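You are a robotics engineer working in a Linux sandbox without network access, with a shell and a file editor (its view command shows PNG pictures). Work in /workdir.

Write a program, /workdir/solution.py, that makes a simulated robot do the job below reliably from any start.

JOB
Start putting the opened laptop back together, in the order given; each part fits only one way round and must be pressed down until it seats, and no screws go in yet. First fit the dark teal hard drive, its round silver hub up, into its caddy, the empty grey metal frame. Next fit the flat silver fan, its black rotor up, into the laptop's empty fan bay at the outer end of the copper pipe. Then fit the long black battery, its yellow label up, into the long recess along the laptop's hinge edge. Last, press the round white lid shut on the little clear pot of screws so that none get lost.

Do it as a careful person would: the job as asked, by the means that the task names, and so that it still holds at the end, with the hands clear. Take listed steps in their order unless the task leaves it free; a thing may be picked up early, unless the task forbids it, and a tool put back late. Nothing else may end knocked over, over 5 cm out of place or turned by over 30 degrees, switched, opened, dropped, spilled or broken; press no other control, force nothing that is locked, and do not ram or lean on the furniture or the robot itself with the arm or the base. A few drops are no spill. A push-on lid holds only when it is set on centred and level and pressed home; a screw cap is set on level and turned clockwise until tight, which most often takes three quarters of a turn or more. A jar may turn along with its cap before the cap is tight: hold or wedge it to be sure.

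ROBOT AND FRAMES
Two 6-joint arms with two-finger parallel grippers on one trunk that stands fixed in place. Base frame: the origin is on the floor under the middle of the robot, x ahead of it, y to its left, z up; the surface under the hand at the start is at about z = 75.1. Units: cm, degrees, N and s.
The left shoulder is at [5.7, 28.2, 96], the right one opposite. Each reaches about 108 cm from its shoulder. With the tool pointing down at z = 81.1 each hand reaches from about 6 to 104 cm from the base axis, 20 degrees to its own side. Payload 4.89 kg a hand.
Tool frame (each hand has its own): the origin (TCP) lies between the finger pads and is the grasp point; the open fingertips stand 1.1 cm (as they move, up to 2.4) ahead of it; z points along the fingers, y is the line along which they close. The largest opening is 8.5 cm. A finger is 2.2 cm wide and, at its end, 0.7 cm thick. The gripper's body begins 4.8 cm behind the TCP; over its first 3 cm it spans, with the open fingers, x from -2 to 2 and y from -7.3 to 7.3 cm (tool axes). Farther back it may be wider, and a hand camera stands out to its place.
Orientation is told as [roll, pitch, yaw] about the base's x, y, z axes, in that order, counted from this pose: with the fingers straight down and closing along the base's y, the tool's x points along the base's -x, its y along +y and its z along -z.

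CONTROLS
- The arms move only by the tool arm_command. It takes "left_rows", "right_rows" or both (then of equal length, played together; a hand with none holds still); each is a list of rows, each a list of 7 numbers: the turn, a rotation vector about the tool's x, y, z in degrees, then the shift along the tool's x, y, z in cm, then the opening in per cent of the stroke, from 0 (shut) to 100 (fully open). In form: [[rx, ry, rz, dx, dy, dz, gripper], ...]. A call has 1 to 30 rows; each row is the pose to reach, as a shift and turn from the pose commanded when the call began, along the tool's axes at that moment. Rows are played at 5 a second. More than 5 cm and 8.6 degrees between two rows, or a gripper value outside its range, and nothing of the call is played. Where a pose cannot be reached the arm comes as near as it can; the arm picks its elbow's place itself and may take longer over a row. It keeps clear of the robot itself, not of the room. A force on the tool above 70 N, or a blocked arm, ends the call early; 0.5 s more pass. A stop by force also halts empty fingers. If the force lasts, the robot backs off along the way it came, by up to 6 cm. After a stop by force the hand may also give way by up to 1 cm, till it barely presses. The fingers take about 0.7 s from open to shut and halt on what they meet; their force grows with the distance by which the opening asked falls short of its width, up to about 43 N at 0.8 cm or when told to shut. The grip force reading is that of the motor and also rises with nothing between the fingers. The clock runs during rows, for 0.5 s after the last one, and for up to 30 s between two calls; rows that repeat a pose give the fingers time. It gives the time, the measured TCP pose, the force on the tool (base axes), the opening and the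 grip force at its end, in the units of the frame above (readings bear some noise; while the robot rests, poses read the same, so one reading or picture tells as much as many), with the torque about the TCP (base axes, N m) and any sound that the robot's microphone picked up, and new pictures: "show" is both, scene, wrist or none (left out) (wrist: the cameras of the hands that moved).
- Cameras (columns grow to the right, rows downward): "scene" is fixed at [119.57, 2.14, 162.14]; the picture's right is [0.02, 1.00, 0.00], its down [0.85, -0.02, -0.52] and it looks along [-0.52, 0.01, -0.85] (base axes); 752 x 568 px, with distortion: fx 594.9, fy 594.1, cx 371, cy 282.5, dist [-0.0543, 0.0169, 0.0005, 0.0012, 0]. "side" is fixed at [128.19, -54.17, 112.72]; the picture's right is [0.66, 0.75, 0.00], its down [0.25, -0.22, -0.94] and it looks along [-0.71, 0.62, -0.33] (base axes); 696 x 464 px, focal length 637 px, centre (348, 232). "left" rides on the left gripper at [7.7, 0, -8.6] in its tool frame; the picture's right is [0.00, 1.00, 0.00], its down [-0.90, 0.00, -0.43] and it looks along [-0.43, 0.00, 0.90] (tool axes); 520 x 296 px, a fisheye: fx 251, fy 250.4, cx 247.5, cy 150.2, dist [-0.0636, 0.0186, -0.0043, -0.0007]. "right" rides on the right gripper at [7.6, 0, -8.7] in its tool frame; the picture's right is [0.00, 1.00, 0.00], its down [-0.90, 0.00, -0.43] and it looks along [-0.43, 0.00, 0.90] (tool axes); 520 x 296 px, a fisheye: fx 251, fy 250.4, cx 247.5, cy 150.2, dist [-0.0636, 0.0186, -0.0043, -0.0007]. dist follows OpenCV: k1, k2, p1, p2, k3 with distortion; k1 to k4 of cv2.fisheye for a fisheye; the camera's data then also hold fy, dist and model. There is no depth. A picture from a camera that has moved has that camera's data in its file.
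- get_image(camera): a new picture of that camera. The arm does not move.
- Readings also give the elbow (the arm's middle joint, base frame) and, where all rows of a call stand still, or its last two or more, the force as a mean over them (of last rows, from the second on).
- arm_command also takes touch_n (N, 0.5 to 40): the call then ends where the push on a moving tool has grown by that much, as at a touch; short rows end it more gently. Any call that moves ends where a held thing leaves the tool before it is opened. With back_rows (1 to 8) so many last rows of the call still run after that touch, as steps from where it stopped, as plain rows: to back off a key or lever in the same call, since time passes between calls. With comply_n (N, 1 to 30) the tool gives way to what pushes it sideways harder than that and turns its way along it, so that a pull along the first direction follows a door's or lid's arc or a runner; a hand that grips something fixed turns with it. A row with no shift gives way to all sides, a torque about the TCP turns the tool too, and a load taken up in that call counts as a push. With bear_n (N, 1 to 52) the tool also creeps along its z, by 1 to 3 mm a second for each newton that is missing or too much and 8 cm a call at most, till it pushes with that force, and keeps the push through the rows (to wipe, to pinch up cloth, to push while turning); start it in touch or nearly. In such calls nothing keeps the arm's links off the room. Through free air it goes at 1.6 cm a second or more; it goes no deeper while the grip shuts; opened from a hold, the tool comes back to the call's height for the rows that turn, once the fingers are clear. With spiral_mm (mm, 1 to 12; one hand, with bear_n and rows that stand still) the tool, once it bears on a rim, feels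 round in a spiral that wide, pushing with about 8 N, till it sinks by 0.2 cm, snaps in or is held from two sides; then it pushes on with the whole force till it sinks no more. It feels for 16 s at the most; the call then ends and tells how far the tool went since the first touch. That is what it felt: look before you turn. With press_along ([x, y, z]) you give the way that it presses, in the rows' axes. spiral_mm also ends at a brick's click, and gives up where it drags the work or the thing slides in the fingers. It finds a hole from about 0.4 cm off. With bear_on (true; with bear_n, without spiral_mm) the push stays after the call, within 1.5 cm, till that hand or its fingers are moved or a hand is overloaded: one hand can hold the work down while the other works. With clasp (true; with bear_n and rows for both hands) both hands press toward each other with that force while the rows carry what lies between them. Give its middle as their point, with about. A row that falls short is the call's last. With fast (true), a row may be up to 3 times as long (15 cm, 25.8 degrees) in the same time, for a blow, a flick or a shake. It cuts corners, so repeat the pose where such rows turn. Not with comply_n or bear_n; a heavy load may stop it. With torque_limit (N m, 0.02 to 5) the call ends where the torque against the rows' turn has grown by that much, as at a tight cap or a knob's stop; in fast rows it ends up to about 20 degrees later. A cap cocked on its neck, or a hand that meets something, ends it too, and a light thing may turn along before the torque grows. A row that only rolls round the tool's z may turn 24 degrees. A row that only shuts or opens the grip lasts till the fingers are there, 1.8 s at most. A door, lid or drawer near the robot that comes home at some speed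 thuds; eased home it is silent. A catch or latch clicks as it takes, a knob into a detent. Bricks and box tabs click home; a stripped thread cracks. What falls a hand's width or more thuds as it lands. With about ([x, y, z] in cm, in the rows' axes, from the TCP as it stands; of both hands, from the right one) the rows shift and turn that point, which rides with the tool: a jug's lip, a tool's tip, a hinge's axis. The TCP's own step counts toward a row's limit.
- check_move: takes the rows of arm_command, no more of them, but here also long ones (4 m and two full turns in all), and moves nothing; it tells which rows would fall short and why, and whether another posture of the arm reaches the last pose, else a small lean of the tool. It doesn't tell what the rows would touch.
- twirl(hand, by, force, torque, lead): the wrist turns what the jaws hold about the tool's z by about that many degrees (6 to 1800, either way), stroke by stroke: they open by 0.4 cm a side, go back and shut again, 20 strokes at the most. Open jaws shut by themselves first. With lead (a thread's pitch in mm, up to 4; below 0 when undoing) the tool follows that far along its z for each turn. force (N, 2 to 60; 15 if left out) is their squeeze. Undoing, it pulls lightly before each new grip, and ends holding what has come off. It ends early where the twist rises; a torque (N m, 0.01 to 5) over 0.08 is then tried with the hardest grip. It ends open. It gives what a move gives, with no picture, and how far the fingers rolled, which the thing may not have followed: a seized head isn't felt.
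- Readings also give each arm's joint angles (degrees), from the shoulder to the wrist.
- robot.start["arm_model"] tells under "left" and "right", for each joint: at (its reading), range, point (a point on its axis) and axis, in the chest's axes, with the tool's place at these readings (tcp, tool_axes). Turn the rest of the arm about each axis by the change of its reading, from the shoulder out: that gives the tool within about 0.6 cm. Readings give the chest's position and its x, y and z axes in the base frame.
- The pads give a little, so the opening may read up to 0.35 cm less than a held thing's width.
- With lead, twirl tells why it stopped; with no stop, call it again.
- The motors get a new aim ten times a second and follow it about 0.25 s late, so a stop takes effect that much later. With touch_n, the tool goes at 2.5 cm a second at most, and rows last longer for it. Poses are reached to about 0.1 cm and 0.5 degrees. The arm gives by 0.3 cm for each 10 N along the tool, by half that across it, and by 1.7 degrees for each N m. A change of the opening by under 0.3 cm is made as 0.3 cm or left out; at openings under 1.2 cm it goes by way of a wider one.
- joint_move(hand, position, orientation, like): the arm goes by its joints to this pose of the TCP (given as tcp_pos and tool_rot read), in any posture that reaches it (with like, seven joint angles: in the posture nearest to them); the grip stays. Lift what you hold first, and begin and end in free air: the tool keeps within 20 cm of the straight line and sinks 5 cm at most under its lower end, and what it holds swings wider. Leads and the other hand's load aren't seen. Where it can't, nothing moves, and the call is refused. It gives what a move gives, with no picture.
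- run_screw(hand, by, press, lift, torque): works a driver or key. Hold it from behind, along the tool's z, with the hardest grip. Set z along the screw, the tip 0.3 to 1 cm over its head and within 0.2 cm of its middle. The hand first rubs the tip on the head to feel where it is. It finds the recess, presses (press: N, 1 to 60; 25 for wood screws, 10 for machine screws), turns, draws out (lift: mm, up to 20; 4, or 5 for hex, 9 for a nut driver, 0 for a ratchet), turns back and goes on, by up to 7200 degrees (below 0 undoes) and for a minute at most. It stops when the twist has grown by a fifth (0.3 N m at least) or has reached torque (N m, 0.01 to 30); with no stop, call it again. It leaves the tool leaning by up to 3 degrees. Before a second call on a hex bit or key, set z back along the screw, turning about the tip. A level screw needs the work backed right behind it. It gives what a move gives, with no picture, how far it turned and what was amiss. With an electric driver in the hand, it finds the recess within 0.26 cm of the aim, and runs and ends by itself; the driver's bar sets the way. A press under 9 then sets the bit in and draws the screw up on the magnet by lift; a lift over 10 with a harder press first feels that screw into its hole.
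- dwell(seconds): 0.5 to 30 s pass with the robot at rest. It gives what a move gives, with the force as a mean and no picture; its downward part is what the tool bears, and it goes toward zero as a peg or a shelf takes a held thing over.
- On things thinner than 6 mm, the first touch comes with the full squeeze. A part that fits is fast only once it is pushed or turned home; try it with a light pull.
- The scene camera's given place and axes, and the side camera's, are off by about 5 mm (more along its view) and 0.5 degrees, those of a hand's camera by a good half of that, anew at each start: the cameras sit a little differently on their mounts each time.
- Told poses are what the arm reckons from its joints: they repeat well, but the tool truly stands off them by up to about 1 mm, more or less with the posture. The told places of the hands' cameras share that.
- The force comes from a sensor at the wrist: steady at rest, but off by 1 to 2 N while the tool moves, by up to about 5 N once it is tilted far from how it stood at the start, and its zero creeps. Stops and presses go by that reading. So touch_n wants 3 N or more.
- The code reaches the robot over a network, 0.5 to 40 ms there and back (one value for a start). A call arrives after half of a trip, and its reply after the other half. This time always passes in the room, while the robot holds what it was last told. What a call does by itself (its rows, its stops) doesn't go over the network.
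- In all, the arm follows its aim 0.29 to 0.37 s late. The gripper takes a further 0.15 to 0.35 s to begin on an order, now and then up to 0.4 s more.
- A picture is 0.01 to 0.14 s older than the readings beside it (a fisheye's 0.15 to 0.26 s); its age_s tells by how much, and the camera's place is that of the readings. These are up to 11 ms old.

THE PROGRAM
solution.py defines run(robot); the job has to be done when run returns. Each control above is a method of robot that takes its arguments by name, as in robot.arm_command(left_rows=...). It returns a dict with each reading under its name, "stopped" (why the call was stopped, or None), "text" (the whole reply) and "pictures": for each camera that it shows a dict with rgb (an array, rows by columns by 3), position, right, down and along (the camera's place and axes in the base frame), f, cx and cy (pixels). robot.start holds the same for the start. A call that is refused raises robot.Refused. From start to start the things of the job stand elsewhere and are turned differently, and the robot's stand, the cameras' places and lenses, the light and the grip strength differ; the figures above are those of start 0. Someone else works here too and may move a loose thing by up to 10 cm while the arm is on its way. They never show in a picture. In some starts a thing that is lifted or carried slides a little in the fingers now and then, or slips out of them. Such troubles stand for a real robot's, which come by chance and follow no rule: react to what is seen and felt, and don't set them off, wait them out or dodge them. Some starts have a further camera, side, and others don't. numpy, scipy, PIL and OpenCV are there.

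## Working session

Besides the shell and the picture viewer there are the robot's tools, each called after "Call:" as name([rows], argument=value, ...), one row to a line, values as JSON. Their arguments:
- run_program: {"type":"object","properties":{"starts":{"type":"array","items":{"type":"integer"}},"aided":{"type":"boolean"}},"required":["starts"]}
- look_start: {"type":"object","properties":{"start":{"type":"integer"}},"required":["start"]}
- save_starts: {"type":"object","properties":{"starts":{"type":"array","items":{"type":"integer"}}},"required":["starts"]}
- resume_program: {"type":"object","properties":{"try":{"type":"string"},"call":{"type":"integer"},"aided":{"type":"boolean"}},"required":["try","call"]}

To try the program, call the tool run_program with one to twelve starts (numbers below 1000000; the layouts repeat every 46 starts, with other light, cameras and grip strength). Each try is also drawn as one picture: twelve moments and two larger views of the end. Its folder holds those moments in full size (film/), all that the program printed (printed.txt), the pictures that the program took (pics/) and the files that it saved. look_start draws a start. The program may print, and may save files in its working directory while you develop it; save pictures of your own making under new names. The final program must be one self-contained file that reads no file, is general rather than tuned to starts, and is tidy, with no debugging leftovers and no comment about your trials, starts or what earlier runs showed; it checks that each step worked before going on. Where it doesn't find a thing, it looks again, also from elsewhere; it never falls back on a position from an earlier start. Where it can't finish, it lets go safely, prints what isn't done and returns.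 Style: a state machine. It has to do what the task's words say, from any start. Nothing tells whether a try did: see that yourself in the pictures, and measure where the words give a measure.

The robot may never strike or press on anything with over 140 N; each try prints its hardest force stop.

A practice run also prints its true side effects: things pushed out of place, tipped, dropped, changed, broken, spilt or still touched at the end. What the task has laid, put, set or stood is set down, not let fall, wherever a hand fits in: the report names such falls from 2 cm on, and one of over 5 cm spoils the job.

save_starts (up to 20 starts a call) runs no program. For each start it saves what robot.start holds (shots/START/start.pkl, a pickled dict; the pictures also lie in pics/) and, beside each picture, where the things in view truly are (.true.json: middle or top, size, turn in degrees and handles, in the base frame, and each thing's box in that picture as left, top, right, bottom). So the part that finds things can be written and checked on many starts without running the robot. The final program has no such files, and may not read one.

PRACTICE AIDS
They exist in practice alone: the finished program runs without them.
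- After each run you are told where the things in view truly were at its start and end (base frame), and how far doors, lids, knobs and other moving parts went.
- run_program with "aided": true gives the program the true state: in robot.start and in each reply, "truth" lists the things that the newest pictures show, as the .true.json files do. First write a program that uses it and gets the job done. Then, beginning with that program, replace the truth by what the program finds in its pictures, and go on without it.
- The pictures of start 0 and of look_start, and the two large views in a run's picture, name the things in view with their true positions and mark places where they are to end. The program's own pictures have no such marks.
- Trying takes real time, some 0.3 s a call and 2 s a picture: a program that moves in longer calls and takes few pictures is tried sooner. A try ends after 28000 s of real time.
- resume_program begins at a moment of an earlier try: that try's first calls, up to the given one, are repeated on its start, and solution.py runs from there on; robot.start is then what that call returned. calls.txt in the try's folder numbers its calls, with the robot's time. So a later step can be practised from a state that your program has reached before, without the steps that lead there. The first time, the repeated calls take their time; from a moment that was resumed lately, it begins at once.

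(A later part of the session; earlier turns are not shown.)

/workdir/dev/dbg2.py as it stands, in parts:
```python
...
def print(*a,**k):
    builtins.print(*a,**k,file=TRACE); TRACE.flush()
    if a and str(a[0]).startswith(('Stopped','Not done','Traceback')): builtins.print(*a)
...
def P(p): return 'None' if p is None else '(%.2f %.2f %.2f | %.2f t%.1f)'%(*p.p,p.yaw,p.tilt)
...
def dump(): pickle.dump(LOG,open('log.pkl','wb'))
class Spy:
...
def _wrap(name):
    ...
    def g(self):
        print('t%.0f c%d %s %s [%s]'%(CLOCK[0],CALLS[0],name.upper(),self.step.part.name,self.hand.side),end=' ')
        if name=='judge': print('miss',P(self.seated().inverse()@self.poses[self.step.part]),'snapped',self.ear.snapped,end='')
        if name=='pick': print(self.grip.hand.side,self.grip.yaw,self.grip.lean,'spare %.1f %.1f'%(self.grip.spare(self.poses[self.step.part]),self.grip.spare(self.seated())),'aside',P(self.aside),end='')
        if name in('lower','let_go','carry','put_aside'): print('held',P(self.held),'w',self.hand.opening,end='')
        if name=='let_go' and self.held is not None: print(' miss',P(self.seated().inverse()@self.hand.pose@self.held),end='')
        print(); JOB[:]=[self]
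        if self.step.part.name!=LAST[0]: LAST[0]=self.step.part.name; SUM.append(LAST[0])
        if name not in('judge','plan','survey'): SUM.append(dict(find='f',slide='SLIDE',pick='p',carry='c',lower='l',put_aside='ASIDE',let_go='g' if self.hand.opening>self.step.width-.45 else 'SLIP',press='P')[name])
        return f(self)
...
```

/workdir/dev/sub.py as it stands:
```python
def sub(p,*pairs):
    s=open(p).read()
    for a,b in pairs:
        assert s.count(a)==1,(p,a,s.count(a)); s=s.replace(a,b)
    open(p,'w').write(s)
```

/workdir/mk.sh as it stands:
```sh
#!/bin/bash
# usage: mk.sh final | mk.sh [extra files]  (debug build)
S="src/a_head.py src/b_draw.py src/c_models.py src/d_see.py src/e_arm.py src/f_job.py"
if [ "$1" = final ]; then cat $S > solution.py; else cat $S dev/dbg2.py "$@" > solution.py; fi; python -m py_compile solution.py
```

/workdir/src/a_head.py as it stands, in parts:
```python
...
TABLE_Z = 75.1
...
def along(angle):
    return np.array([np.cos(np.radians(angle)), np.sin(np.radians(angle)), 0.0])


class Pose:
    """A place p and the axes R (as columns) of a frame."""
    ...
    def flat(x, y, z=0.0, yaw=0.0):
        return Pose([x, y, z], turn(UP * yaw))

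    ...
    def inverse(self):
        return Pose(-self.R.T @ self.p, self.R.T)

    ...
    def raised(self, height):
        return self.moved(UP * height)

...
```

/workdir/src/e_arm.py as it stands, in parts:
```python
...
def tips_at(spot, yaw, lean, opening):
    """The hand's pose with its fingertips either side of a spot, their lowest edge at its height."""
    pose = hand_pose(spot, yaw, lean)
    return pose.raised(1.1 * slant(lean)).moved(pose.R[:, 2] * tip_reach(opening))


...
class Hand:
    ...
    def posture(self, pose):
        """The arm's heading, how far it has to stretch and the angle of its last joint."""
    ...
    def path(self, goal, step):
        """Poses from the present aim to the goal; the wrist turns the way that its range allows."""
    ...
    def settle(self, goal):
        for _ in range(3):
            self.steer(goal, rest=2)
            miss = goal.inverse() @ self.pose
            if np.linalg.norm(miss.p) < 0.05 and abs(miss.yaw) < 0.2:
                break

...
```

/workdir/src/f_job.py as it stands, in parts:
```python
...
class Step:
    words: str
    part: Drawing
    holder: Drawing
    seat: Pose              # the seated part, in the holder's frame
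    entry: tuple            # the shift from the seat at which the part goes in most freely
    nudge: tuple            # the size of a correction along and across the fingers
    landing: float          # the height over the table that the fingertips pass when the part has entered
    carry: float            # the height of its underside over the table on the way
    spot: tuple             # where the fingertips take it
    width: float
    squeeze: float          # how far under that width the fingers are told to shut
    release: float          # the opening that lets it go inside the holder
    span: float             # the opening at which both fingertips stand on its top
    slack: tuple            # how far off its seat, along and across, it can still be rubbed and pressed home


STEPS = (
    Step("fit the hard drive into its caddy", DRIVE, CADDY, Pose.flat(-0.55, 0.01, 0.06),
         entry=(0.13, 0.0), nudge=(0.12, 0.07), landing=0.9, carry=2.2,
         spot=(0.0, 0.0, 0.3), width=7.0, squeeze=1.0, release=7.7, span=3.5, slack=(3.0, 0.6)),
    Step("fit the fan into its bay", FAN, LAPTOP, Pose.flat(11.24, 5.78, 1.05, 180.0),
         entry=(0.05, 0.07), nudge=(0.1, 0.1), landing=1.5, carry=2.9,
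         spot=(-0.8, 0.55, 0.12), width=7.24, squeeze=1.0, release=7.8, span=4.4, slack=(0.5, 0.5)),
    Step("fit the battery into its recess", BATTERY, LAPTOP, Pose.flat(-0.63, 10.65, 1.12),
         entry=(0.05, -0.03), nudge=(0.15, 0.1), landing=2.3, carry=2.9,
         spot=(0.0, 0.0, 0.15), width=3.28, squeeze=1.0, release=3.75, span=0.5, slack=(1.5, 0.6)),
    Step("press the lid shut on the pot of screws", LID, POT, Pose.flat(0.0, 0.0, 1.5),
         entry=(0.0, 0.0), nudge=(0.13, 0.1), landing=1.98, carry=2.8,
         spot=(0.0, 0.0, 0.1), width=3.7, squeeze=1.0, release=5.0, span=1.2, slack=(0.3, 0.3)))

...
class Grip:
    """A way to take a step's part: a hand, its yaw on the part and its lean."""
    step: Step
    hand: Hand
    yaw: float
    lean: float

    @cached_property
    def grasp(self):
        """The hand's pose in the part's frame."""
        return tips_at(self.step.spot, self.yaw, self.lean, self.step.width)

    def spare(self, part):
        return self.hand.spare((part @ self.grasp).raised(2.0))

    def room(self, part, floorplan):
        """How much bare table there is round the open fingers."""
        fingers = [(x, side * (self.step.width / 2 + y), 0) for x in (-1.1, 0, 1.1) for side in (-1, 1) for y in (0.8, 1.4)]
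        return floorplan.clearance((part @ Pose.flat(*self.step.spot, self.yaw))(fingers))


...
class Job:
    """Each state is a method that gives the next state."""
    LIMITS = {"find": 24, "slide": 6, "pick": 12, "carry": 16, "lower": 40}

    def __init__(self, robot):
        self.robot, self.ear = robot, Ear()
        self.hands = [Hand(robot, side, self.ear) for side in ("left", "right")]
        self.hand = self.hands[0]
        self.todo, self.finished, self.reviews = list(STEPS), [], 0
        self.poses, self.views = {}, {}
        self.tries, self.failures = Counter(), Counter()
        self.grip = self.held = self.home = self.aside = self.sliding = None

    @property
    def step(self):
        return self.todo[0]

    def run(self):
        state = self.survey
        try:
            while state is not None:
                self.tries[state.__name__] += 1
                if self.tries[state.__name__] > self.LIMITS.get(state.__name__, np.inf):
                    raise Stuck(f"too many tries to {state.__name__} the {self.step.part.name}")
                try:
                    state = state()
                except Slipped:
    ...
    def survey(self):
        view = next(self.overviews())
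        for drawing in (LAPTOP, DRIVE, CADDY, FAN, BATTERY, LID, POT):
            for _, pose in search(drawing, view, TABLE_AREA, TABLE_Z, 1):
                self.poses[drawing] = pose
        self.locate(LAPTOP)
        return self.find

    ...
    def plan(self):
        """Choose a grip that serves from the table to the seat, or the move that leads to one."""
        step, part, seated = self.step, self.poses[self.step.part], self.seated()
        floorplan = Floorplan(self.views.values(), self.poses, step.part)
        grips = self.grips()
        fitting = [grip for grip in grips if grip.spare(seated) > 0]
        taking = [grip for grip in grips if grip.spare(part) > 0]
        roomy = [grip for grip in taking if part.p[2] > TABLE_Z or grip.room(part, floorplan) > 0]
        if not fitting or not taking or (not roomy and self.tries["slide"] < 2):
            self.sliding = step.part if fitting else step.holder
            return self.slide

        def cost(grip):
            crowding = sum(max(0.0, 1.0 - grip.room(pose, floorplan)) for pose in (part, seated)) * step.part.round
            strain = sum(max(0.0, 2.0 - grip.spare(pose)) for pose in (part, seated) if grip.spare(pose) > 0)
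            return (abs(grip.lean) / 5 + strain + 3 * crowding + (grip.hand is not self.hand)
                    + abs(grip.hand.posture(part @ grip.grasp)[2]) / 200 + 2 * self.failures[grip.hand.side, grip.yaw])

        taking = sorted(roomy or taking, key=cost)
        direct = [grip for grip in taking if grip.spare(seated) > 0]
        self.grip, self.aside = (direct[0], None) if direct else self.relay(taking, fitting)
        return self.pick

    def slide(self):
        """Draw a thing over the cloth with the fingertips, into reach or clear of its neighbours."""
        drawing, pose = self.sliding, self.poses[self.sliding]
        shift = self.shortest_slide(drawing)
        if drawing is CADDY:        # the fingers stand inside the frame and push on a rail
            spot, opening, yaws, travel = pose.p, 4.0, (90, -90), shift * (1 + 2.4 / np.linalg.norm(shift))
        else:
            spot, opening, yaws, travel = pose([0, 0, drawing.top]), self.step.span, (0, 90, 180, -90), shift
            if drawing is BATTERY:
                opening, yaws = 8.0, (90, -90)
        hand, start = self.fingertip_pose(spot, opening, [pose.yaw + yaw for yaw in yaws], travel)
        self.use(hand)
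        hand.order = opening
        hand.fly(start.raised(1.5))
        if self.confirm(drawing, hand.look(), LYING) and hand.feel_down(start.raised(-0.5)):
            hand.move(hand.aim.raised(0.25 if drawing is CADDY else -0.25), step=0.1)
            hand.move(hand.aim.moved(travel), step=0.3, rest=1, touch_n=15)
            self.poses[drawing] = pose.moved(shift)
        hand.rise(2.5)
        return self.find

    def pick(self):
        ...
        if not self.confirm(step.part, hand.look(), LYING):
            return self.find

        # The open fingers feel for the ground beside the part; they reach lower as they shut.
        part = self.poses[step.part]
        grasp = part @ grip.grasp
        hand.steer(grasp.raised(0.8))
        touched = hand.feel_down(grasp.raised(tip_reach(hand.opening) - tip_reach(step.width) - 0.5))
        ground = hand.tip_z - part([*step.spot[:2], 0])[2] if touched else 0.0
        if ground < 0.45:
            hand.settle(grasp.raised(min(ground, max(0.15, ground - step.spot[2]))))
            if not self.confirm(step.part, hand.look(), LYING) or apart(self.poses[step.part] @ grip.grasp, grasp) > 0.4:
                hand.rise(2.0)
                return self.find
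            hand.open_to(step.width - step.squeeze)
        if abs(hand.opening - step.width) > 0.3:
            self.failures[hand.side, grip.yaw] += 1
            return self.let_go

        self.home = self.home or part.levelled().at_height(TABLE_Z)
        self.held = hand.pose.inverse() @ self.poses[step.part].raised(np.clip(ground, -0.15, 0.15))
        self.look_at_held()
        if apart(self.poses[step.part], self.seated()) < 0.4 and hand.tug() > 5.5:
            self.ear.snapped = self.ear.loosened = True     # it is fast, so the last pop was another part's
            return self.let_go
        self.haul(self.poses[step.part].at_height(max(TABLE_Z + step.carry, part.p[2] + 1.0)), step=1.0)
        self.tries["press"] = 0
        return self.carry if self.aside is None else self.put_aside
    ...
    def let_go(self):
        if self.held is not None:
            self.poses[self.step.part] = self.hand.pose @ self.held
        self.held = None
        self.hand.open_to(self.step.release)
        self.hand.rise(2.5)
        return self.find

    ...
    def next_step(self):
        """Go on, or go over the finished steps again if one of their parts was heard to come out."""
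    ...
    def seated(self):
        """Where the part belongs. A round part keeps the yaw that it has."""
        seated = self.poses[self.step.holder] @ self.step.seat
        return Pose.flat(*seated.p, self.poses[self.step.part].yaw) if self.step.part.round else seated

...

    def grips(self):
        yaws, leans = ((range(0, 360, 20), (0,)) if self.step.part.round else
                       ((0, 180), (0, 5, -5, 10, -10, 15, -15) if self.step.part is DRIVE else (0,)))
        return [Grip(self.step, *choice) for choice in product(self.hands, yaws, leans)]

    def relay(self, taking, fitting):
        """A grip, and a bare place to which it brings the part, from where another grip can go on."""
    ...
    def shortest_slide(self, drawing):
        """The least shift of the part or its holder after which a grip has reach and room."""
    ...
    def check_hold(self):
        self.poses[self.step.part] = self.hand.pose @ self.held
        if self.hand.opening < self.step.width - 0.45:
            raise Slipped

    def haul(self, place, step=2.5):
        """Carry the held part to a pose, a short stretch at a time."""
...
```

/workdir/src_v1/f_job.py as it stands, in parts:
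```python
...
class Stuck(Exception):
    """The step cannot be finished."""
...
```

Call:
run_program(starts=[111,110,58])

```text
start 111: the program ran to its end; ended at 1036 s after 676 calls; force stops 0; side effects: none; picture: runs/027_start111/film.png
truly, at the start (base frame, cm): drive caddy middle [79.0, -1.4, 75.4], turned 151.0 degrees; opened laptop middle [44.6, 18.3, 76.5], turned -89.0 degrees; screw pot middle [55.3, -4.0, 76.1], turned -90.0 degrees; screw pot lid middle [52.0, -13.0, 75.4], turned -90.0 degrees; hard drive middle [74.0, 23.0, 75.4], turned 0.0 degrees; steel parts dish middle [85.0, 38.0, 76.6], turned -90.0 degrees; toothbrush middle [49.9, -3.3, 75.8], turned 23.0 degrees; laptop battery middle [63.6, 16.4, 75.5], turned -90.0 degrees; 4 GB memory module middle [50.9, 26.2, 76.6], turned -89.0 degrees; fan rotor middle [86.0, 21.0, 75.4], turned to 0.0 degrees (shut 0.0, open 360.0); laptop fan middle [86.6, 20.8, 75.4], turned -90.0 degrees; solid state drive middle [70.5, -28.0, 75.4], turned -98.0 degrees; heat sink screw middle [45.4, 29.3, 76.7], turned -89.0 degrees; heat sink screw middle [45.3, 24.2, 76.7], turned -89.0 degrees; copper heat sink middle [42.3, 29.5, 76.6], turned -89.0 degrees; cleaning cloth middle [98.5, 34.2, 75.1], its own corners [[90.5, 38.1, 75.1], [90.7, 38.1, 75.2], [106.5, 37.7, 75.2], [106.4, 37.8, 75.1]], 54% lying open
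truly, at the end (base frame, cm): drive caddy middle [79.0, -1.4, 75.4], turned 151.0 degrees; opened laptop middle [44.6, 18.3, 76.5], turned -89.0 degrees; screw pot middle [55.3, -4.0, 76.1], turned -90.0 degrees; hard drive middle [74.0, 23.0, 75.4], turned 0.0 degrees; fan rotor middle [86.0, 21.0, 75.4], turned to 0.0 degrees (shut 0.0, open 360.0); laptop battery middle [63.6, 16.4, 75.5], turned -90.0 degrees; laptop fan middle [86.6, 20.8, 75.4], turned -90.0 degrees; steel parts dish middle [85.0, 38.0, 76.6], turned -90.0 degrees; 4 GB memory module middle [50.9, 26.2, 76.6], turned -89.0 degrees; cleaning cloth middle [98.5, 34.2, 75.1], its own corners [[90.5, 38.1, 75.1], [90.7, 38.1, 75.2], [106.5, 37.7, 75.2], [106.4, 37.8, 75.1]], 54% lying open; paste spreader middle [99.0, 8.2, 75.4], turned -86.0 degrees; laptop screen lid middle [44.7, 18.3, 75.3], turned to -0.0 degrees (shut 0.0, open 130.0); wireless card middle [41.8, 23.1, 76.7], turned -89.0 degrees; copper heat sink middle [42.3, 29.5, 76.6], turned -89.0 degrees; toothbrush middle [49.9, -3.3, 75.8], turned 23.0 degrees; thermal paste tin middle [99.5, -6.0, 75.7], turned -90.0 degrees
truly, parts that move: fan rotor turns from 0 (shut) to 360 (open) degrees: 0 at the start, 0 to 0 on the way, 0 at the end; laptop screen lid turns from 0 (shut) to 130 (open) degrees: -0 at the start, -0 to -0 on the way, -0 at the end
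hard drive (0.3, 1.0, 0.4) ['SLIP0 z-1.98', 'SLIP1 z-1.89', 'SLIP1 z-1.90', 'SLIP0 z-2.03', 'SLIP0 z-1.92', 'SLIP0 z-1.94']
hard drive (0.18, 1.0, 2.5) ['ok w6.95 z-1.77', 'SLIP2 z-1.81', 'ok w6.98 z-1.86', 'ok w6.95 z-1.82', 'ok w6.95 z-1.81', 'ok w6.95 z-1.82']
hard drive (0.05, 1.0, 2.5) ['SLIP0 z-1.67', 'ok w6.95 z-1.62', 'SLIP2 z-1.69', 'SLIP-1 z-1.76', 'ok w6.95 z-1.66', 'ok w6.98 z-1.68']
hard drive (0.18, 0.7, 0.6) ['SLIP1 z-1.86', 'ok w6.98 z-1.86', 'SLIP1 z-1.88', 'ok w6.95 z-1.88', 'ok w6.95 z-1.75', 'ok w6.95 z-1.88']

start 110: the program ran to its end; ended at 1143 s after 708 calls; force stops 0; side effects: none; picture: runs/027_start110/film.png
truly, at the start (base frame, cm): drive caddy middle [84.1, -12.8, 75.4], turned 9.0 degrees; opened laptop middle [44.6, 13.3, 76.5], turned -89.0 degrees; screw pot middle [55.3, -9.0, 76.1], turned -90.0 degrees; screw pot lid middle [52.0, -18.0, 75.4], turned -90.0 degrees; toothbrush middle [49.9, -8.3, 75.8], turned 23.0 degrees; steel parts dish middle [85.0, 33.0, 76.6], turned -90.0 degrees; solid state drive middle [70.5, -33.0, 75.4], turned -98.0 degrees; hard drive middle [74.0, 18.0, 75.4], turned 0.0 degrees; 4 GB memory module middle [50.9, 21.2, 76.6], turned -89.0 degrees; laptop battery middle [63.6, 11.4, 75.5], turned -90.0 degrees; fan rotor middle [86.0, 16.0, 75.4], turned to 0.0 degrees (shut 0.0, open 360.0); copper heat sink middle [42.3, 24.5, 76.6], turned -89.0 degrees; laptop fan middle [86.6, 15.8, 75.4], turned -90.0 degrees; 8 GB memory module middle [77.0, -40.0, 75.2], turned -78.0 degrees; wireless card middle [41.8, 18.1, 76.7], turned -89.0 degrees; cleaning cloth middle [98.5, 29.2, 75.1], its own corners [[90.5, 33.1, 75.1], [90.7, 33.1, 75.2], [106.5, 32.7,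 75.2], [106.4, 32.8, 75.1]], 54% lying open
truly, at the end (base frame, cm): drive caddy middle [84.1, -12.8, 75.4], turned 9.0 degrees; opened laptop middle [44.6, 13.3, 76.5], turned -89.0 degrees; screw pot middle [55.3, -9.0, 76.1], turned -90.0 degrees; hard drive middle [73.9, 18.1, 75.4], turned 0.0 degrees; fan rotor middle [86.0, 16.0, 75.4], turned to 0.0 degrees (shut 0.0, open 360.0); laptop battery middle [63.6, 11.4, 75.5], turned -90.0 degrees; laptop fan middle [86.6, 15.8, 75.4], turned -90.0 degrees; steel parts dish middle [85.0, 33.0, 76.6], turned -90.0 degrees; 4 GB memory module middle [50.9, 21.2, 76.6], turned -89.0 degrees; cleaning cloth middle [98.5, 29.2, 75.1], its own corners [[90.5, 33.1, 75.1], [90.7, 33.1, 75.2], [106.5, 32.7, 75.2], [106.4, 32.8, 75.1]], 54% lying open; paste spreader middle [99.0, 3.2, 75.4], turned -86.0 degrees; laptop screen lid middle [44.7, 13.3, 75.3], turned to -0.0 degrees (shut 0.0, open 130.0); wireless card middle [41.8, 18.1, 76.7], turned -89.0 degrees; copper heat sink middle [42.3, 24.5, 76.6], turned -89.0 degrees; toothbrush middle [49.9, -8.3, 75.8], turned 23.0 degrees; thermal paste tin middle [99.5, -11.0, 75.7], turned -90.0 degrees
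truly, parts that move: fan rotor turns from 0 (shut) to 360 (open) degrees: 0 at the start, 0 to 0 on the way, 0 at the end; laptop screen lid turns from 0 (shut) to 130 (open) degrees: -0 at the start, -0 to -0 on the way, -0 at the end
hard drive (0.3, 1.0, 0.4) ['SLIP1 z-1.95', 'SLIP0 z-1.93', 'ok w6.96 z-1.91', 'SLIP1 z-1.92', 'ok w6.99 z-1.95', 'ok w6.96 z-2.01']
hard drive (0.18, 1.0, 2.5) ['SLIP2 z-1.81', 'ok w6.96 z-1.74', 'SLIP0 z-1.78', 'ok w6.96 z-1.82', 'SLIP1 z-1.81', 'ok w6.96 z-1.79']
hard drive (0.05, 1.0, 2.5) ['SLIP1 z-1.66', 'SLIP0 z-1.64', 'ok w6.96 z-1.67', 'ok w6.99 z-1.68', 'ok w6.96 z-1.68', 'SLIP0 z-1.72']
hard drive (0.18, 0.7, 0.6) ['ok w6.96 z-1.80', 'SLIP2 z-1.79', 'ok w6.96 z-1.84', 'ok w6.96 z-1.94', 'ok w6.96 z-1.82', 'ok w6.99 z-1.81']

start 58: the program ran to its end; ended at 1361 s after 831 calls; force stops 0; side effects: none; picture: runs/027_start58/film.png
truly, at the start (base frame, cm): drive caddy middle [78.7, 7.7, 75.4], turned 168.0 degrees; opened laptop middle [49.6, 13.3, 76.5], turned -89.0 degrees; screw pot middle [60.3, -9.0, 76.1], turned -90.0 degrees; screw pot lid middle [57.0, -18.0, 75.4], turned -90.0 degrees; toothbrush middle [54.9, -8.3, 75.8], turned 23.0 degrees; solid state drive middle [75.5, -33.0, 75.4], turned -98.0 degrees; 4 GB memory module middle [55.9, 21.2, 76.6], turned -89.0 degrees; steel parts dish middle [90.0, 33.0, 76.6], turned -90.0 degrees; hard drive middle [79.0, 18.0, 75.4], turned 0.0 degrees; copper heat sink middle [47.3, 24.5, 76.6], turned -89.0 degrees; laptop battery middle [68.6, 11.4, 75.5], turned -90.0 degrees; wireless card middle [46.8, 18.1, 76.7], turned -89.0 degrees; 8 GB memory module middle [82.0, -40.0, 75.2], turned -78.0 degrees; fan rotor middle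 [91.0, 16.0, 75.4], turned to 0.0 degrees (shut 0.0, open 360.0); laptop screen lid middle [49.7, 13.3, 75.3], turned to -0.0 degrees (shut 0.0, open 130.0); laptop fan middle [91.6, 15.8, 75.4], turned -90.0 degrees
truly, at the end (base frame, cm): drive caddy middle [78.7, 7.7, 75.4], turned 168.0 degrees; opened laptop middle [49.6, 13.3, 76.5], turned -89.0 degrees; screw pot middle [60.3, -9.0, 76.1], turned -90.0 degrees; hard drive middle [79.0, 18.0, 75.4], turned 0.0 degrees; fan rotor middle [91.0, 16.0, 75.4], turned to 0.0 degrees (shut 0.0, open 360.0); laptop battery middle [68.6, 11.4, 75.5], turned -90.0 degrees; laptop fan middle [91.6, 15.8, 75.4], turned -90.0 degrees; steel parts dish middle [90.0, 33.0, 76.6], turned -90.0 degrees; 4 GB memory module middle [55.9, 21.2, 76.6], turned -89.0 degrees; cleaning cloth middle [103.5, 29.2, 75.1], its own corners [[95.5, 33.1, 75.1], [95.7, 33.1, 75.2], [111.5, 32.7, 75.2], [111.4, 32.8, 75.1]], 54% lying open; paste spreader middle [104.0, 3.2, 75.4], turned -86.0 degrees; laptop screen lid middle [49.7, 13.3, 75.3], turned to -0.0 degrees (shut 0.0, open 130.0); wireless card middle [46.8, 18.1, 76.7], turned -89.0 degrees; copper heat sink middle [47.3, 24.5, 76.6], turned -89.0 degrees; toothbrush middle [54.9, -8.3, 75.8], turned 23.0 degrees; thermal paste tin middle [104.5, -11.0, 75.7], turned -90.0 degrees
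truly, parts that move: fan rotor turns from 0 (shut) to 360 (open) degrees: 0 at the start, 0 to 0 on the way, 0 at the end; laptop screen lid turns from 0 (shut) to 130 (open) degrees: -0 at the start, -0 to -0 on the way, -0 at the end
hard drive (0.3, 1.0, 0.4) ['ok w6.96 z-1.92', 'ok w6.96 z-1.95', 'ok w6.96 z-1.95', 'ok w6.96 z-1.91', 'ok w6.96 z-1.84', 'ok w6.96 z-1.93']
hard drive (0.18, 1.0, 2.5) ['ok w6.96 z-1.78', 'ok w6.96 z-1.76', 'ok w6.96 z-1.85', 'ok w6.96 z-1.81', 'ok w6.96 z-1.77', 'ok w6.96 z-1.88']
hard drive (0.05, 1.0, 2.5) ['ok w6.96 z-1.69', 'ok w6.96 z-1.68', 'ok w6.96 z-1.66', 'ok w7.00 z-1.66', 'ok w7.00 z-1.77', 'ok w6.96 z-1.63']
hard drive (0.18, 0.7, 0.6) ['ok w7.00 z-1.75', 'ok w6.96 z-1.76', 'ok w6.96 z-1.80', 'ok w6.96 z-1.78', 'ok w6.96 z-1.79', 'ok w6.96 z-1.79']
```

```bash
cd /workdir; cat > tmp/e4.py <<'EOF'
import sys; sys.path.insert(0,'dev')
from sub import sub
sub('src/f_job.py',
('''    spot: tuple             # where the fingertips take it
''','''    spots: tuple            # where the fingertips take it: best at the first
'''),
('spot=(0.0, 0.0, 0.3), width=7.0, squeeze=1.0, release=7.7, span=3.5, slack=(3.0, 0.6))',
 'spots=((0.0, 0.0, 0.3), (-2.0, 0.0, 0.3), (2.0, 0.0, 0.3)),\n         width=7.0, squeeze=1.0, release=7.7, span=3.5, slack=(3.0, 0.6))'),
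('spot=(-0.8, 0.55, 0.12), width=7.24, squeeze=1.0,','spots=((-0.8, 0.55, 0.12), (-2.0, 0.55, 0.12)),\n         width=7.24, squeeze=0.7,'),
('spot=(0.0, 0.0, 0.15), width=3.28, squeeze=1.0,','spots=((0.0, 0.0, 0.08), (-3.2, 0.0, 0.08), (3.0, 0.0, 0.08), (6.0, 0.0, 0.08)),\n         width=3.28, squeeze=0.55,'),
('spot=(0.0, 0.0, 0.1), width=3.7,','spots=((0.0, 0.0, 0.1),),\n         width=3.7,'),
('''    """A way to take a step's part: a hand, its yaw on the part and its lean."""
    step: Step
    hand: Hand
''','''    """A way to take a step's part: a hand, a spot, the hand's yaw on the part and its lean."""
    step: Step
    hand: Hand
    spot: tuple
'''),
('return tips_at(self.step.spot, self.yaw','return tips_at(self.spot, self.yaw'),
('''    def spare(self, part):''','''    @property
    def footing(self):
        """What tells where the fingers come down."""
        return self.spot, self.yaw % 180

    def spare(self, part):'''),
('Pose.flat(*self.step.spot, self.yaw)','Pose.flat(*self.spot, self.yaw)'),
('LIMITS = {"find": 24, "slide": 6, "pick": 12, "carry": 16, "lower": 40}','LIMITS = {"find": 60, "slide": 12, "pick": 30, "carry": 30, "lower": 50}'),
('''            self.sliding = step.part if fitting else step.holder
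            return self.slide
''','''            drawing = step.part if fitting else step.holder
            self.sliding = drawing, self.shortest_slide(drawing)
            return self.slide
        if self.failures["pick"] >= max(2, len(step.spots)):        # hemmed in where it fell
            toward = np.degrees(np.arctan2(*(seated.p - part.p)[1::-1]))
            self.sliding = step.part, 1.5 * along(toward + (0, 70, -70, 140, -140)[self.tries["slide"] % 5])
            return self.slide
'''),
('''            return (abs(grip.lean) / 5 + strain + 3 * crowding + (grip.hand is not self.hand)
                    + abs(grip.hand.posture(part @ grip.grasp)[2]) / 200 + 2 * self.failures[grip.hand.side, grip.yaw])
''','''            return (abs(grip.lean) / 5 + strain + 3 * crowding + (grip.hand is not self.hand)
                    + abs(grip.hand.posture(part @ grip.grasp)[2]) / 200
                    + 5 * step.spots.index(grip.spot) + 30 * self.failures[grip.footing])
'''),
('''        taking = sorted(roomy or taking, key=cost)
        direct = [grip for grip in taking if grip.spare(seated) > 0]
        self.grip, self.aside = (direct[0], None) if direct else self.relay(taking, fitting)
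''','''        taking = sorted(roomy or taking, key=cost)
        taking = [grip for grip in taking if grip.spot == taking[0].spot]
        direct = [grip for grip in taking if grip.spare(seated) > 0]
        self.grip, self.aside = (direct[0], None) if direct else self.relay(taking, fitting)
'''),
('''        fitting = [grip for grip in grips if grip.spare(seated) > 0]
        taking = [grip for grip in grips if grip.spare(part) > 0]
''','''        fitting = [grip for grip in grips if grip.spare(seated) > 0]
        taking = [grip for grip in self.grips(self.failures["pick"] > 0) if grip.spare(part) > 0]
'''),
('''        grips = self.grips()
        fitting = [grip for grip in grips if''','''        fitting = [grip for grip in self.grips() if'''),
('''        drawing, pose = self.sliding, self.poses[self.sliding]
        shift = self.shortest_slide(drawing)
''','''        drawing, shift = self.sliding
        pose = self.poses[drawing]
        self.failures.clear()
'''),
('''        ground = hand.tip_z - part([*step.spot[:2], 0])[2] if touched else 0.0
        if ground < 0.45:
            hand.settle(grasp.raised(min(ground, max(0.15, ground - step.spot[2]))))
''','''        ground = hand.tip_z - part([*grip.spot[:2], 0])[2] if touched else 0.0
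        if ground < 0.4:
            hand.settle(grasp.raised(min(ground, max(0.15, ground - grip.spot[2]))))
'''),
('''            self.failures[hand.side, grip.yaw] += 1
            return self.let_go

''','''            self.failures.update(("pick", grip.footing))
            return self.let_go

        self.failures = Counter(lower=self.failures["lower"])
'''),
('''    def grips(self):
''','''    def grips(self, any_spot=False):
'''),
('''        return [Grip(self.step, *choice) for choice in product(self.hands, yaws, leans)]''',
 '''        spots = self.step.spots if any_spot else self.step.spots[:1]
        return [Grip(self.step, *choice) for choice in product(self.hands, spots, yaws, leans)]'''),
('if self.hand.opening < self.step.width - 0.45:','if self.hand.opening < self.step.width - 0.35:'),
)
sub('dev/dbg2.py',("self.grip.hand.side,self.grip.yaw,","self.grip.hand.side,self.grip.spot[0],self.grip.yaw,"),("self.step.width-.45","self.step.width-.35"))
EOF
python tmp/e4.py && cat > dev/x7.py <<'EOF'

def run(robot):
    import builtins
    R=Spy(robot); J=Job(R); rng=np.random.default_rng(int(abs(robot.start['left_tcp_pos'][0]*100+robot.start['right_tcp_pos'][1]*37)))
    try:
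        J.survey()
        for S,N in PARTS:
          J.todo=[S]; J.next_step(); J.finished=[]; n=0; st=J.find; SUM.clear(); drop=''
          while st is not None:
            name=st.__name__; J.tries[name]+=1
            try:
              if J.tries['pick']>12 or J.tries['find']>20: raise Stuck('limit')
              if name=='carry' and n<N:
                n+=1
                if ' '.join(SUM[-2:])!='f p' or len(SUM)>2: builtins.print(S.part.name,drop,' '.join(SUM))
                SUM.clear(); J.tries.clear(); J.failures.clear()
                seat=J.seated(); u=rng.uniform(0,1)**2*RANGE[S.part.name]
                way=(J.home.p-seat.p)*[1,1,0]; way/=np.linalg.norm(way)
                p=Pose.flat(*(seat.p[:2]+way[:2]*u+rng.normal(0,.6,2)),TABLE_Z+S.carry,seat.yaw+rng.normal(0,3))
                J.haul(p); drop='drop '+P(seat.inverse()@p); print('DROP',drop)
                J.let_go(); SUM.clear(); st=J.find
              else: st=st()
            except Slipped: st=J.let_go
            except Stuck as e:
              builtins.print(S.part.name,drop,' '.join(SUM),'STUCK',e); SUM.clear()
              if J.held is not None: J.let_go()
              break
          builtins.print(S.part.name,'end after',n,drop,' '.join(SUM))
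    except Exception: traceback.print_exc()
    dump()
RANGE={'hard drive':9,'fan':24,'battery':22,'lid':4}
PARTS=((STEPS[1],14),(STEPS[2],14))
EOF
./mk.sh dev/x7.py
```

```text
(no output)
```

Call:
run_program(starts=[58,73,46,51])

```text
start 58: the program ran to its end; ended at 1142 s after 719 calls; force stops 0; side effects: none; picture: runs/028_start58/film.png
truly, at the start (base frame, cm): drive caddy middle [78.7, 7.7, 75.4], turned 168.0 degrees; opened laptop middle [49.6, 13.3, 76.5], turned -89.0 degrees; screw pot middle [60.3, -9.0, 76.1], turned -90.0 degrees; screw pot lid middle [57.0, -18.0, 75.4], turned -90.0 degrees; toothbrush middle [54.9, -8.3, 75.8], turned 23.0 degrees; solid state drive middle [75.5, -33.0, 75.4], turned -98.0 degrees; 4 GB memory module middle [55.9, 21.2, 76.6], turned -89.0 degrees; steel parts dish middle [90.0, 33.0, 76.6], turned -90.0 degrees; hard drive middle [79.0, 18.0, 75.4], turned 0.0 degrees; copper heat sink middle [47.3, 24.5, 76.6], turned -89.0 degrees; laptop battery middle [68.6, 11.4, 75.5], turned -90.0 degrees; wireless card middle [46.8, 18.1, 76.7], turned -89.0 degrees; 8 GB memory module middle [82.0, -40.0, 75.2], turned -78.0 degrees; fan rotor middle [91.0, 16.0, 75.4], turned to 0.0 degrees (shut 0.0, open 360.0); laptop screen lid middle [49.7, 13.3, 75.3], turned to -0.0 degrees (shut 0.0, open 130.0); laptop fan middle [91.6, 15.8, 75.4], turned -90.0 degrees
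truly, at the end (base frame, cm): drive caddy middle [78.7, 7.7, 75.4], turned 168.0 degrees; opened laptop middle [49.7, 13.4, 76.5], turned -89.0 degrees; screw pot middle [60.3, -9.0, 76.1], turned -90.0 degrees; laptop battery middle [39.0, 12.5, 76.6], turned -89.0 degrees; wireless card middle [46.9, 18.1, 76.7], turned -89.0 degrees; laptop screen lid middle [49.8, 13.4, 75.3], turned to -0.0 degrees (shut 0.0, open 130.0); fan rotor middle [44.1, 24.4, 76.5], turned to -4.9 degrees (shut 0.0, open 360.0); laptop fan middle [44.7, 24.3, 76.5], turned -86.0 degrees; copper heat sink middle [47.4, 24.5, 76.6], turned -89.0 degrees; 4 GB memory module middle [55.9, 21.3, 76.6], turned -89.0 degrees; toothbrush middle [54.9, -8.3, 75.8], turned 23.0 degrees; screw pot lid middle [57.0, -18.0, 75.4], turned -90.0 degrees; hard drive middle [79.0, 18.0, 75.4], turned 0.0 degrees; solid state drive middle [75.5, -33.0, 75.4], turned -98.0 degrees
truly, parts that move: fan rotor turns from 0 (shut) to 360 (open) degrees: 0 at the start, -5 to 0 on the way, -4.9 at the end; laptop screen lid turns from 0 (shut) to 130 (open) degrees: -0 at the start, -0 to -0 on the way, -0 at the end
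fan  fan f p
fan drop (0.33 0.98 1.85 | -0.94 t0.0) f p g f p g f SLIDE f p g f p g f SLIDE f p g f p g f SLIDE f p g f p g f SLIDE f p g f p g f SLIDE f p g f p g f SLIDE f STUCK limit
fan end after 1 drop (0.33 0.98 1.85 | -0.94 t0.0) 
battery  battery f SLIDE f p
battery drop (0.55 -1.11 1.78 | 3.62 t0.0) f p g f p
battery drop (-1.47 -15.84 1.78 | -4.81 t0.0) f p SLIP f p
battery drop (-1.55 -1.03 1.78 | 0.26 t0.0) f p SLIP f p
battery end after 14 drop (-0.36 -1.69 1.78 | 2.12 t0.0) f p g f p c l g f

start 73: the program ran to its end; ended at 1113 s after 715 calls; force stops 0; side effects: fan tipped; picture: runs/028_start73/film.png
truly, at the start (base frame, cm): drive caddy middle [89.0, 0.4, 75.4], turned 159.0 degrees; opened laptop middle [49.6, 13.3, 76.5], turned -89.0 degrees; screw pot middle [60.3, -9.0, 76.1], turned -90.0 degrees; caddy screw middle [88.0, 33.0, 76.3], turned -90.0 degrees; fan screw middle [88.5, 31.5, 76.3], turned -90.0 degrees; hard drive middle [79.0, 18.0, 75.4], turned 0.0 degrees; caddy screw middle [90.0, 31.0, 76.3], turned -90.0 degrees; steel parts dish middle [90.0, 33.0, 76.6], turned -90.0 degrees; 4 GB memory module middle [55.9, 21.2, 76.6], turned -89.0 degrees; screw pot lid middle [57.0, -18.0, 75.4], turned -90.0 degrees; solid state drive middle [75.5, -33.0, 75.4], turned -98.0 degrees; laptop battery middle [68.6, 11.4, 75.5], turned -90.0 degrees; copper heat sink middle [47.3, 24.5, 76.6], turned -89.0 degrees; fan rotor middle [91.0, 16.0, 75.4], turned to 0.0 degrees (shut 0.0, open 360.0); toothbrush middle [54.9, -8.3, 75.8], turned 23.0 degrees; laptop fan middle [91.6, 15.8, 75.4], turned -90.0 degrees
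truly, at the end (base frame, cm): drive caddy middle [89.0, 0.4, 75.4], turned 159.0 degrees; opened laptop middle [49.6, 13.3, 76.5], turned -89.0 degrees; screw pot middle [60.3, -9.0, 76.1], turned -90.0 degrees; wireless card middle [46.8, 18.1, 76.7], turned -89.0 degrees; laptop screen lid middle [49.7, 13.3, 75.3], turned to -0.0 degrees (shut 0.0, open 130.0); 4 GB memory module middle [55.9, 21.2, 76.6], turned -89.0 degrees; copper heat sink middle [47.3, 24.5, 76.6], turned -89.0 degrees; laptop battery middle [36.2, 12.3, 75.5], turned -89.0 degrees; laptop fan middle [60.7, 21.0, 76.9], turned -87.0 degrees; fan rotor middle [61.2, 21.2, 76.8], turned to 0.6 degrees (shut 0.0, open 360.0); toothbrush middle [54.9, -8.3, 75.8], turned 23.0 degrees; cover screw middle [59.9, -8.5, 75.7], turned 30.0 degrees; cover screw middle [60.6, -8.4, 75.7], turned -10.0 degrees; cover screw middle [60.3, -9.0, 75.7], turned 110.0 degrees; cover screw middle [59.8, -9.3, 75.7], turned 70.0 degrees; drive bay screw middle [61.0, -9.1, 75.7], turned -50.0 degrees
truly, parts that move: fan rotor turns from 0 (shut) to 360 (open) degrees: 0 at the start, -0.9 to 0.6 on the way, 0.6 at the end; laptop screen lid turns from 0 (shut) to 130 (open) degrees: -0 at the start, -0 to -0 on the way, -0 at the end
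fan  fan f p
fan drop (3.96 22.87 1.85 | 0.58 t0.0) f p g f p g f SLIDE f p g f p g f SLIDE f p g f p g f SLIDE f p g f p g f SLIDE f p g f p g f SLIDE f p g f p g f SLIDE f STUCK limit
fan end after 3 drop (3.96 22.87 1.85 | 0.58 t0.0) 
battery  battery f p
battery drop (-0.50 -0.56 1.78 | 0.07 t0.0) f p g f p
battery drop (-0.22 -1.14 1.78 | -3.65 t0.0) f p g f p
battery drop (-0.14 0.49 1.78 | 0.60 t0.0) f p SLIP f STUCK the battery cannot be brought into reach
battery end after 8 drop (-0.14 0.49 1.78 | 0.60 t0.0)

start 46: the program ran to its end; ended at 1596 s after 1008 calls; force stops 0; side effects: none; picture: runs/028_start46/film.png
truly, at the start (base frame, cm): drive caddy middle [94.7, 3.3, 75.4], turned -9.0 degrees; opened laptop middle [54.1, 14.6, 76.5], turned 91.0 degrees; screw pot middle [60.3, -9.0, 76.1], turned -90.0 degrees; laptop screen lid middle [54.0, 14.6, 75.3], turned to -0.0 degrees (shut 0.0, open 130.0); wireless card middle [56.9, 9.9, 76.7], turned 91.0 degrees; screw pot lid middle [57.0, -18.0, 75.4], turned -90.0 degrees; 4 GB memory module middle [47.8, 6.7, 76.6], turned 91.0 degrees; laptop battery middle [68.6, 11.4, 75.5], turned -90.0 degrees; toothbrush middle [54.9, -8.3, 75.8], turned 23.0 degrees; copper heat sink middle [56.4, 3.5, 76.6], turned 91.0 degrees; hard drive middle [79.0, 18.0, 75.4], turned 0.0 degrees; solid state drive middle [75.5, -33.0, 75.4], turned -98.0 degrees; 8 GB memory module middle [82.0, -40.0, 75.2], turned -78.0 degrees; steel parts dish middle [90.0, 33.0, 76.6], turned -90.0 degrees
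truly, at the end (base frame, cm): drive caddy middle [94.7, 3.3, 75.4], turned -9.0 degrees; opened laptop middle [54.0, 14.6, 76.5], turned 91.0 degrees; screw pot middle [60.3, -9.0, 76.1], turned -90.0 degrees; laptop battery middle [64.7, 15.4, 76.6], turned 91.0 degrees; wireless card screw middle [58.3, 9.9, 76.6], turned 91.0 degrees; wireless card middle [56.8, 9.8, 76.7], turned 91.0 degrees; hard drive middle [79.6, 18.2, 75.4], turned 2.0 degrees; fan rotor middle [60.0, 3.4, 76.5], turned to -8.6 degrees (shut 0.0, open 360.0); laptop screen lid middle [54.0, 14.6, 75.3], turned to -0.0 degrees (shut 0.0, open 130.0); laptop fan middle [59.5, 3.6, 76.5], turned 90.0 degrees; heat sink screw middle [53.4, 8.7, 76.7], turned 91.0 degrees; copper heat sink middle [56.3, 3.4, 76.6], turned 91.0 degrees; heat sink screw middle [50.4, 8.7, 76.7], turned 91.0 degrees; heat sink screw middle [53.2, 3.6, 76.7], turned 91.0 degrees; heat sink screw middle [50.4, 3.5, 76.7], turned 91.0 degrees; 4 GB memory module middle [47.8, 6.7, 76.6], turned 91.0 degrees
truly, parts that move: laptop screen lid turns from 0 (shut) to 130 (open) degrees: -0 at the start, -0 to -0 on the way, -0 at the end; fan rotor turns from 0 (shut) to 360 (open) degrees: 0 at the start, -8.9 to 0.1 on the way, -8.6 at the end
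fan  fan f p
fan drop (2.33 -7.33 1.85 | -2.25 t0.0) f p SLIP f p
fan end after 14 drop (1.76 -4.23 1.85 | -1.04 t0.0) f p c l g f
battery  battery f SLIDE f p
battery drop (1.43 1.25 1.78 | 1.38 t0.0) f SLIDE f p
battery drop (0.95 1.28 1.78 | -2.96 t0.0) f SLIDE f p
battery drop (0.80 0.90 1.78 | 1.41 t0.0) f SLIDE f SLIDE f p
battery drop (3.72 5.17 1.78 | 0.76 t0.0) f SLIDE f p
battery drop (-0.18 -0.62 1.78 | -3.26 t0.0) f p g f p
battery end after 14 drop (6.02 8.54 1.78 | 1.99 t0.0) f p c l g f

start 51: the program ran to its end; ended at 1491 s after 945 calls; force stops 0; side effects: none; picture: runs/028_start51/film.png
truly, at the start (base frame, cm): drive caddy middle [80.4, -14.6, 75.4], turned 89.0 degrees; opened laptop middle [54.6, 13.3, 76.5], turned -89.0 degrees; screw pot middle [65.3, -9.0, 76.1], turned -90.0 degrees; screw pot lid middle [62.0, -18.0, 75.4], turned -90.0 degrees; 4 GB memory module middle [60.9, 21.2, 76.6], turned -89.0 degrees; toothbrush middle [59.9, -8.3, 75.8], turned 23.0 degrees; copper heat sink middle [52.3, 24.5, 76.6], turned -89.0 degrees; hard drive middle [84.0, 18.0, 75.4], turned 0.0 degrees; laptop battery middle [73.6, 11.4, 75.5], turned -90.0 degrees; wireless card middle [51.8, 18.1, 76.7], turned -89.0 degrees; steel parts dish middle [95.0, 33.0, 76.6], turned -90.0 degrees; laptop screen lid middle [54.7, 13.3, 75.3], turned to -0.0 degrees (shut 0.0, open 130.0); solid state drive middle [80.5, -33.0, 75.4], turned -98.0 degrees; fan rotor middle [96.0, 16.0, 75.4], turned to 0.0 degrees (shut 0.0, open 360.0); laptop fan middle [96.6, 15.8, 75.4], turned -90.0 degrees
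truly, at the end (base frame, cm): drive caddy middle [80.4, -14.6, 75.4], turned 89.0 degrees; opened laptop middle [54.6, 13.4, 76.5], turned -89.0 degrees; screw pot middle [65.3, -9.0, 76.1], turned -90.0 degrees; laptop battery middle [44.0, 12.5, 76.6], turned -89.0 degrees; wireless card middle [51.8, 18.1, 76.7], turned -89.0 degrees; laptop screen lid middle [54.7, 13.4, 75.3], turned to -0.0 degrees (shut 0.0, open 130.0); copper heat sink middle [52.3, 24.5, 76.6], turned -89.0 degrees; 4 GB memory module middle [60.9, 21.3, 76.6], turned -89.0 degrees; toothbrush middle [59.9, -8.3, 75.8], turned 23.0 degrees; fan rotor middle [68.4, 22.8, 76.5], turned to -1.5 degrees (shut 0.0, open 360.0); laptop fan middle [68.9, 22.6, 76.3], turned -89.0 degrees; screw pot lid middle [62.0, -18.0, 75.4], turned -90.0 degrees; hard drive middle [84.0, 18.0, 75.4], turned 0.0 degrees
truly, parts that move: laptop screen lid turns from 0 (shut) to 130 (open) degrees: -0 at the start, -0 to -0 on the way, -0 at the end; fan rotor turns from 0 (shut) to 360 (open) degrees: 0 at the start, -1.6 to 0 on the way, -1.5 at the end
fan  fan f SLIDE f p
fan drop (1.23 -0.11 1.85 | 1.66 t0.0) f p g f p
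fan drop (1.83 19.28 1.85 | -2.70 t0.0) f p g f p g f SLIDE f p g f p g f SLIDE f p g f p g f SLIDE f p g f p g f SLIDE f p g f p g f SLIDE f p g f p g f SLIDE f STUCK limit
fan end after 4 drop (1.83 19.28 1.85 | -2.70 t0.0) 
battery  battery f p
battery drop (0.48 -0.97 1.78 | 0.57 t0.0) f p g f p
battery drop (-0.33 -0.67 1.78 | -0.32 t0.0) f p g f p
battery drop (0.19 0.15 1.78 | 4.40 t0.0) f p g f p
battery drop (-0.09 -1.16 1.78 | -3.91 t0.0) f p g f p
battery end after 14 drop (-0.87 -11.05 1.78 | -2.86 t0.0) f p c l g f
```

```bash
cd /workdir; for s in 58 73 51; do echo == $s; awk '/DROP/{buf=""} /FIND battery/{exit} {buf=buf"\n"$0} END{print buf}' runs/028_start$s/trace.txt | grep -E "DROP|JUDGE|feel|REC fan|SLIDE|PICK" | cut -c1-125 | head -17; done
```

```text
== 58
DROP drop (0.33 0.98 1.85 | -0.94 t0.0)
     v11 REC fan (44.41 24.37 76.10 | -92.43 t0.8) fit 0.98 shown 1.00 [0.96, 0.98, 0.13, 0.13, 0.96, 0.21]
t89 c46 JUDGE fan [left] miss (0.14 0.79 -0.05 | -3.71 t0.8) snapped False
t89 c46 PICK fan [left] left -0.8 0 0 spare 11.7 10.5 aside None
     feel True off goal (0.02 0.00 1.19 | -0.24 t0.2) tip 1.79 F [ 0.1 -0.4  1. ] w 8.23
     v13 REC fan (44.40 24.36 76.13 | -92.44 t0.8) fit 0.98 shown 1.00 [0.98, 0.98, 0.09, 0.12, 0.98, 0.29]
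t107 c57 JUDGE fan [left] miss (0.15 0.78 -0.02 | -3.68 t0.8) snapped False
t107 c57 PICK fan [left] left -2.0 0 0 spare 11.3 10.0 aside None
     feel True off goal (-0.00 -0.06 1.14 | -0.09 t0.2) tip 1.79 F [-0.4 -0.1  1.2] w 8.23
     v15 REC fan (44.41 24.38 76.10 | -92.40 t0.8) fit 0.99 shown 1.00 [0.99, 0.99, 0.14, 0.12, 0.99, 0.25]
t124 c68 JUDGE fan [left] miss (0.14 0.79 -0.05 | -3.67 t0.8) snapped False
t124 c68 SLIDE fan [left] 
     feel True off goal (0.02 -0.01 0.58 | -0.20 t0.2) tip 1.78 F [0.6 0.2 1.1] w 4.44
     v17 REC fan (44.30 24.33 76.10 | -90.74 t0.4) fit 0.98 shown 1.00 [0.42, 0.98, 0.31, 0.25, 0.98, 0.32]
t141 c79 JUDGE fan [left] miss (0.20 0.68 -0.05 | -1.98 t0.4) snapped False
t141 c79 PICK fan [left] left -0.8 0 0 spare 11.4 10.5 aside None
     feel True off goal (-0.01 0.02 1.19 | 0.14 t0.2) tip 1.80 F [-0.3 -0.3  2.5] w 8.23
== 73
DROP drop (3.96 22.87 1.85 | 0.58 t0.0)
     v25 REC fan (66.05 20.99 75.66 | -90.02 t9.4) fit 0.93 shown 1.00 [0.91, 0.93, 0.93, 0.11]
t186 c109 JUDGE fan [left] miss (3.90 22.31 -0.49 | -1.10 t9.4) snapped False
t186 c109 PICK fan [left] left -0.8 0 0 spare 22.0 10.6 aside None
     feel True off goal (0.01 0.27 1.35 | -0.03 t0.3) tip 1.64 F [ 1.  -0.3  1. ] w 8.2
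     v30 REC fan (66.05 20.99 75.66 | -90.00 t10.1) fit 0.95 shown 1.00 [0.95, 0.95, 0.18, 0.18, 0.95, 0.12]
t217 c129 JUDGE fan [left] miss (3.97 22.34 -0.49 | -1.31 t10.1) snapped False
t217 c129 PICK fan [left] left -2.0 0 0 spare 21.7 10.0 aside None
     feel True off goal (-0.03 0.27 1.43 | -0.22 t0.2) tip 1.72 F [ 0.  -0.1  1.3] w 8.2
     v35 REC fan (66.02 21.00 75.66 | -89.79 t10.0) fit 0.95 shown 1.00 [0.95, 0.95, 0.19, 0.17, 0.95, 0.12]
t249 c149 JUDGE fan [left] miss (3.84 22.25 -0.49 | -0.72 t10.0) snapped False
t249 c149 SLIDE fan [left] 
     feel True off goal (0.00 0.03 0.75 | 0.19 t0.1) tip 1.50 F [ 0.7 -0.6  0.6] w 4.4
     v40 REC fan (65.15 21.14 75.59 | -90.53 t8.6) fit 0.95 shown 1.00 [0.95, 0.95, 0.26, 0.24, 0.95, 0.22]
t279 c169 JUDGE fan [left] miss (3.72 21.42 -0.56 | -1.63 t8.6) snapped False
t279 c169 PICK fan [left] left -0.8 0 0 spare 21.8 10.6 aside None
     feel True off goal (-0.05 0.35 1.85 | -0.11 t0.2) tip 2.05 F [-0.2  1.2  3.1] w 8.25
== 51
DROP drop (1.83 19.28 1.85 | -2.70 t0.0)
     v33 REC fan (67.49 23.12 76.27 | -91.99 t16.4) fit 0.99 shown 1.00 [0.99, 0.99, 0.08, 0.1, 0.99, 0.23]
t254 c149 JUDGE fan [left] miss (1.84 18.87 0.12 | -3.26 t16.4) snapped False
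t254 c149 PICK fan [left] left -0.8 0 0 spare 19.0 15.2 aside None
     feel True off goal (0.03 -0.39 1.53 | 0.03 t0.3) tip 2.16 F [-1.5 -1.2  1.6] w 8.19
     v38 REC fan (67.45 23.06 76.26 | -91.73 t16.4) fit 0.99 shown 1.00 [0.99, 0.99, 0.07, 0.08, 0.99, 0.22]
t287 c170 JUDGE fan [left] miss (1.94 18.84 0.11 | -3.09 t16.4) snapped False
t287 c170 PICK fan [left] left -2.0 0 0 spare 19.4 14.7 aside None
     feel True off goal (0.06 -0.41 1.55 | 0.03 t0.2) tip 2.14 F [-1.1 -0.8  1.7] w 8.19
     v43 REC fan (67.45 23.06 76.28 | -91.67 t16.3) fit 0.99 shown 1.00 [0.99, 0.99, 0.07, 0.08, 0.99, 0.23]
t320 c190 JUDGE fan [left] miss (1.92 18.83 0.13 | -3.04 t16.3) snapped False
t320 c190 SLIDE fan [left] 
     feel True off goal (0.01 -0.06 0.87 | 0.07 t0.3) tip 2.22 F [-0.4  0.4  1.6] w 4.45
     v48 REC fan (67.24 22.97 76.23 | -91.27 t16.8) fit 0.96 shown 1.00 [0.45, 0.96, 0.1, 0.09, 0.33, 0.32]
t350 c210 JUDGE fan [left] miss (1.96 18.61 0.08 | -2.44 t16.8) snapped False
t350 c210 PICK fan [left] left -0.8 0 0 spare 19.1 15.2 aside None
     feel True off goal (-0.02 -0.38 1.33 | 0.39 t0.2) tip 1.93 F [-1.6 -1.   0.7] w 8.19
```

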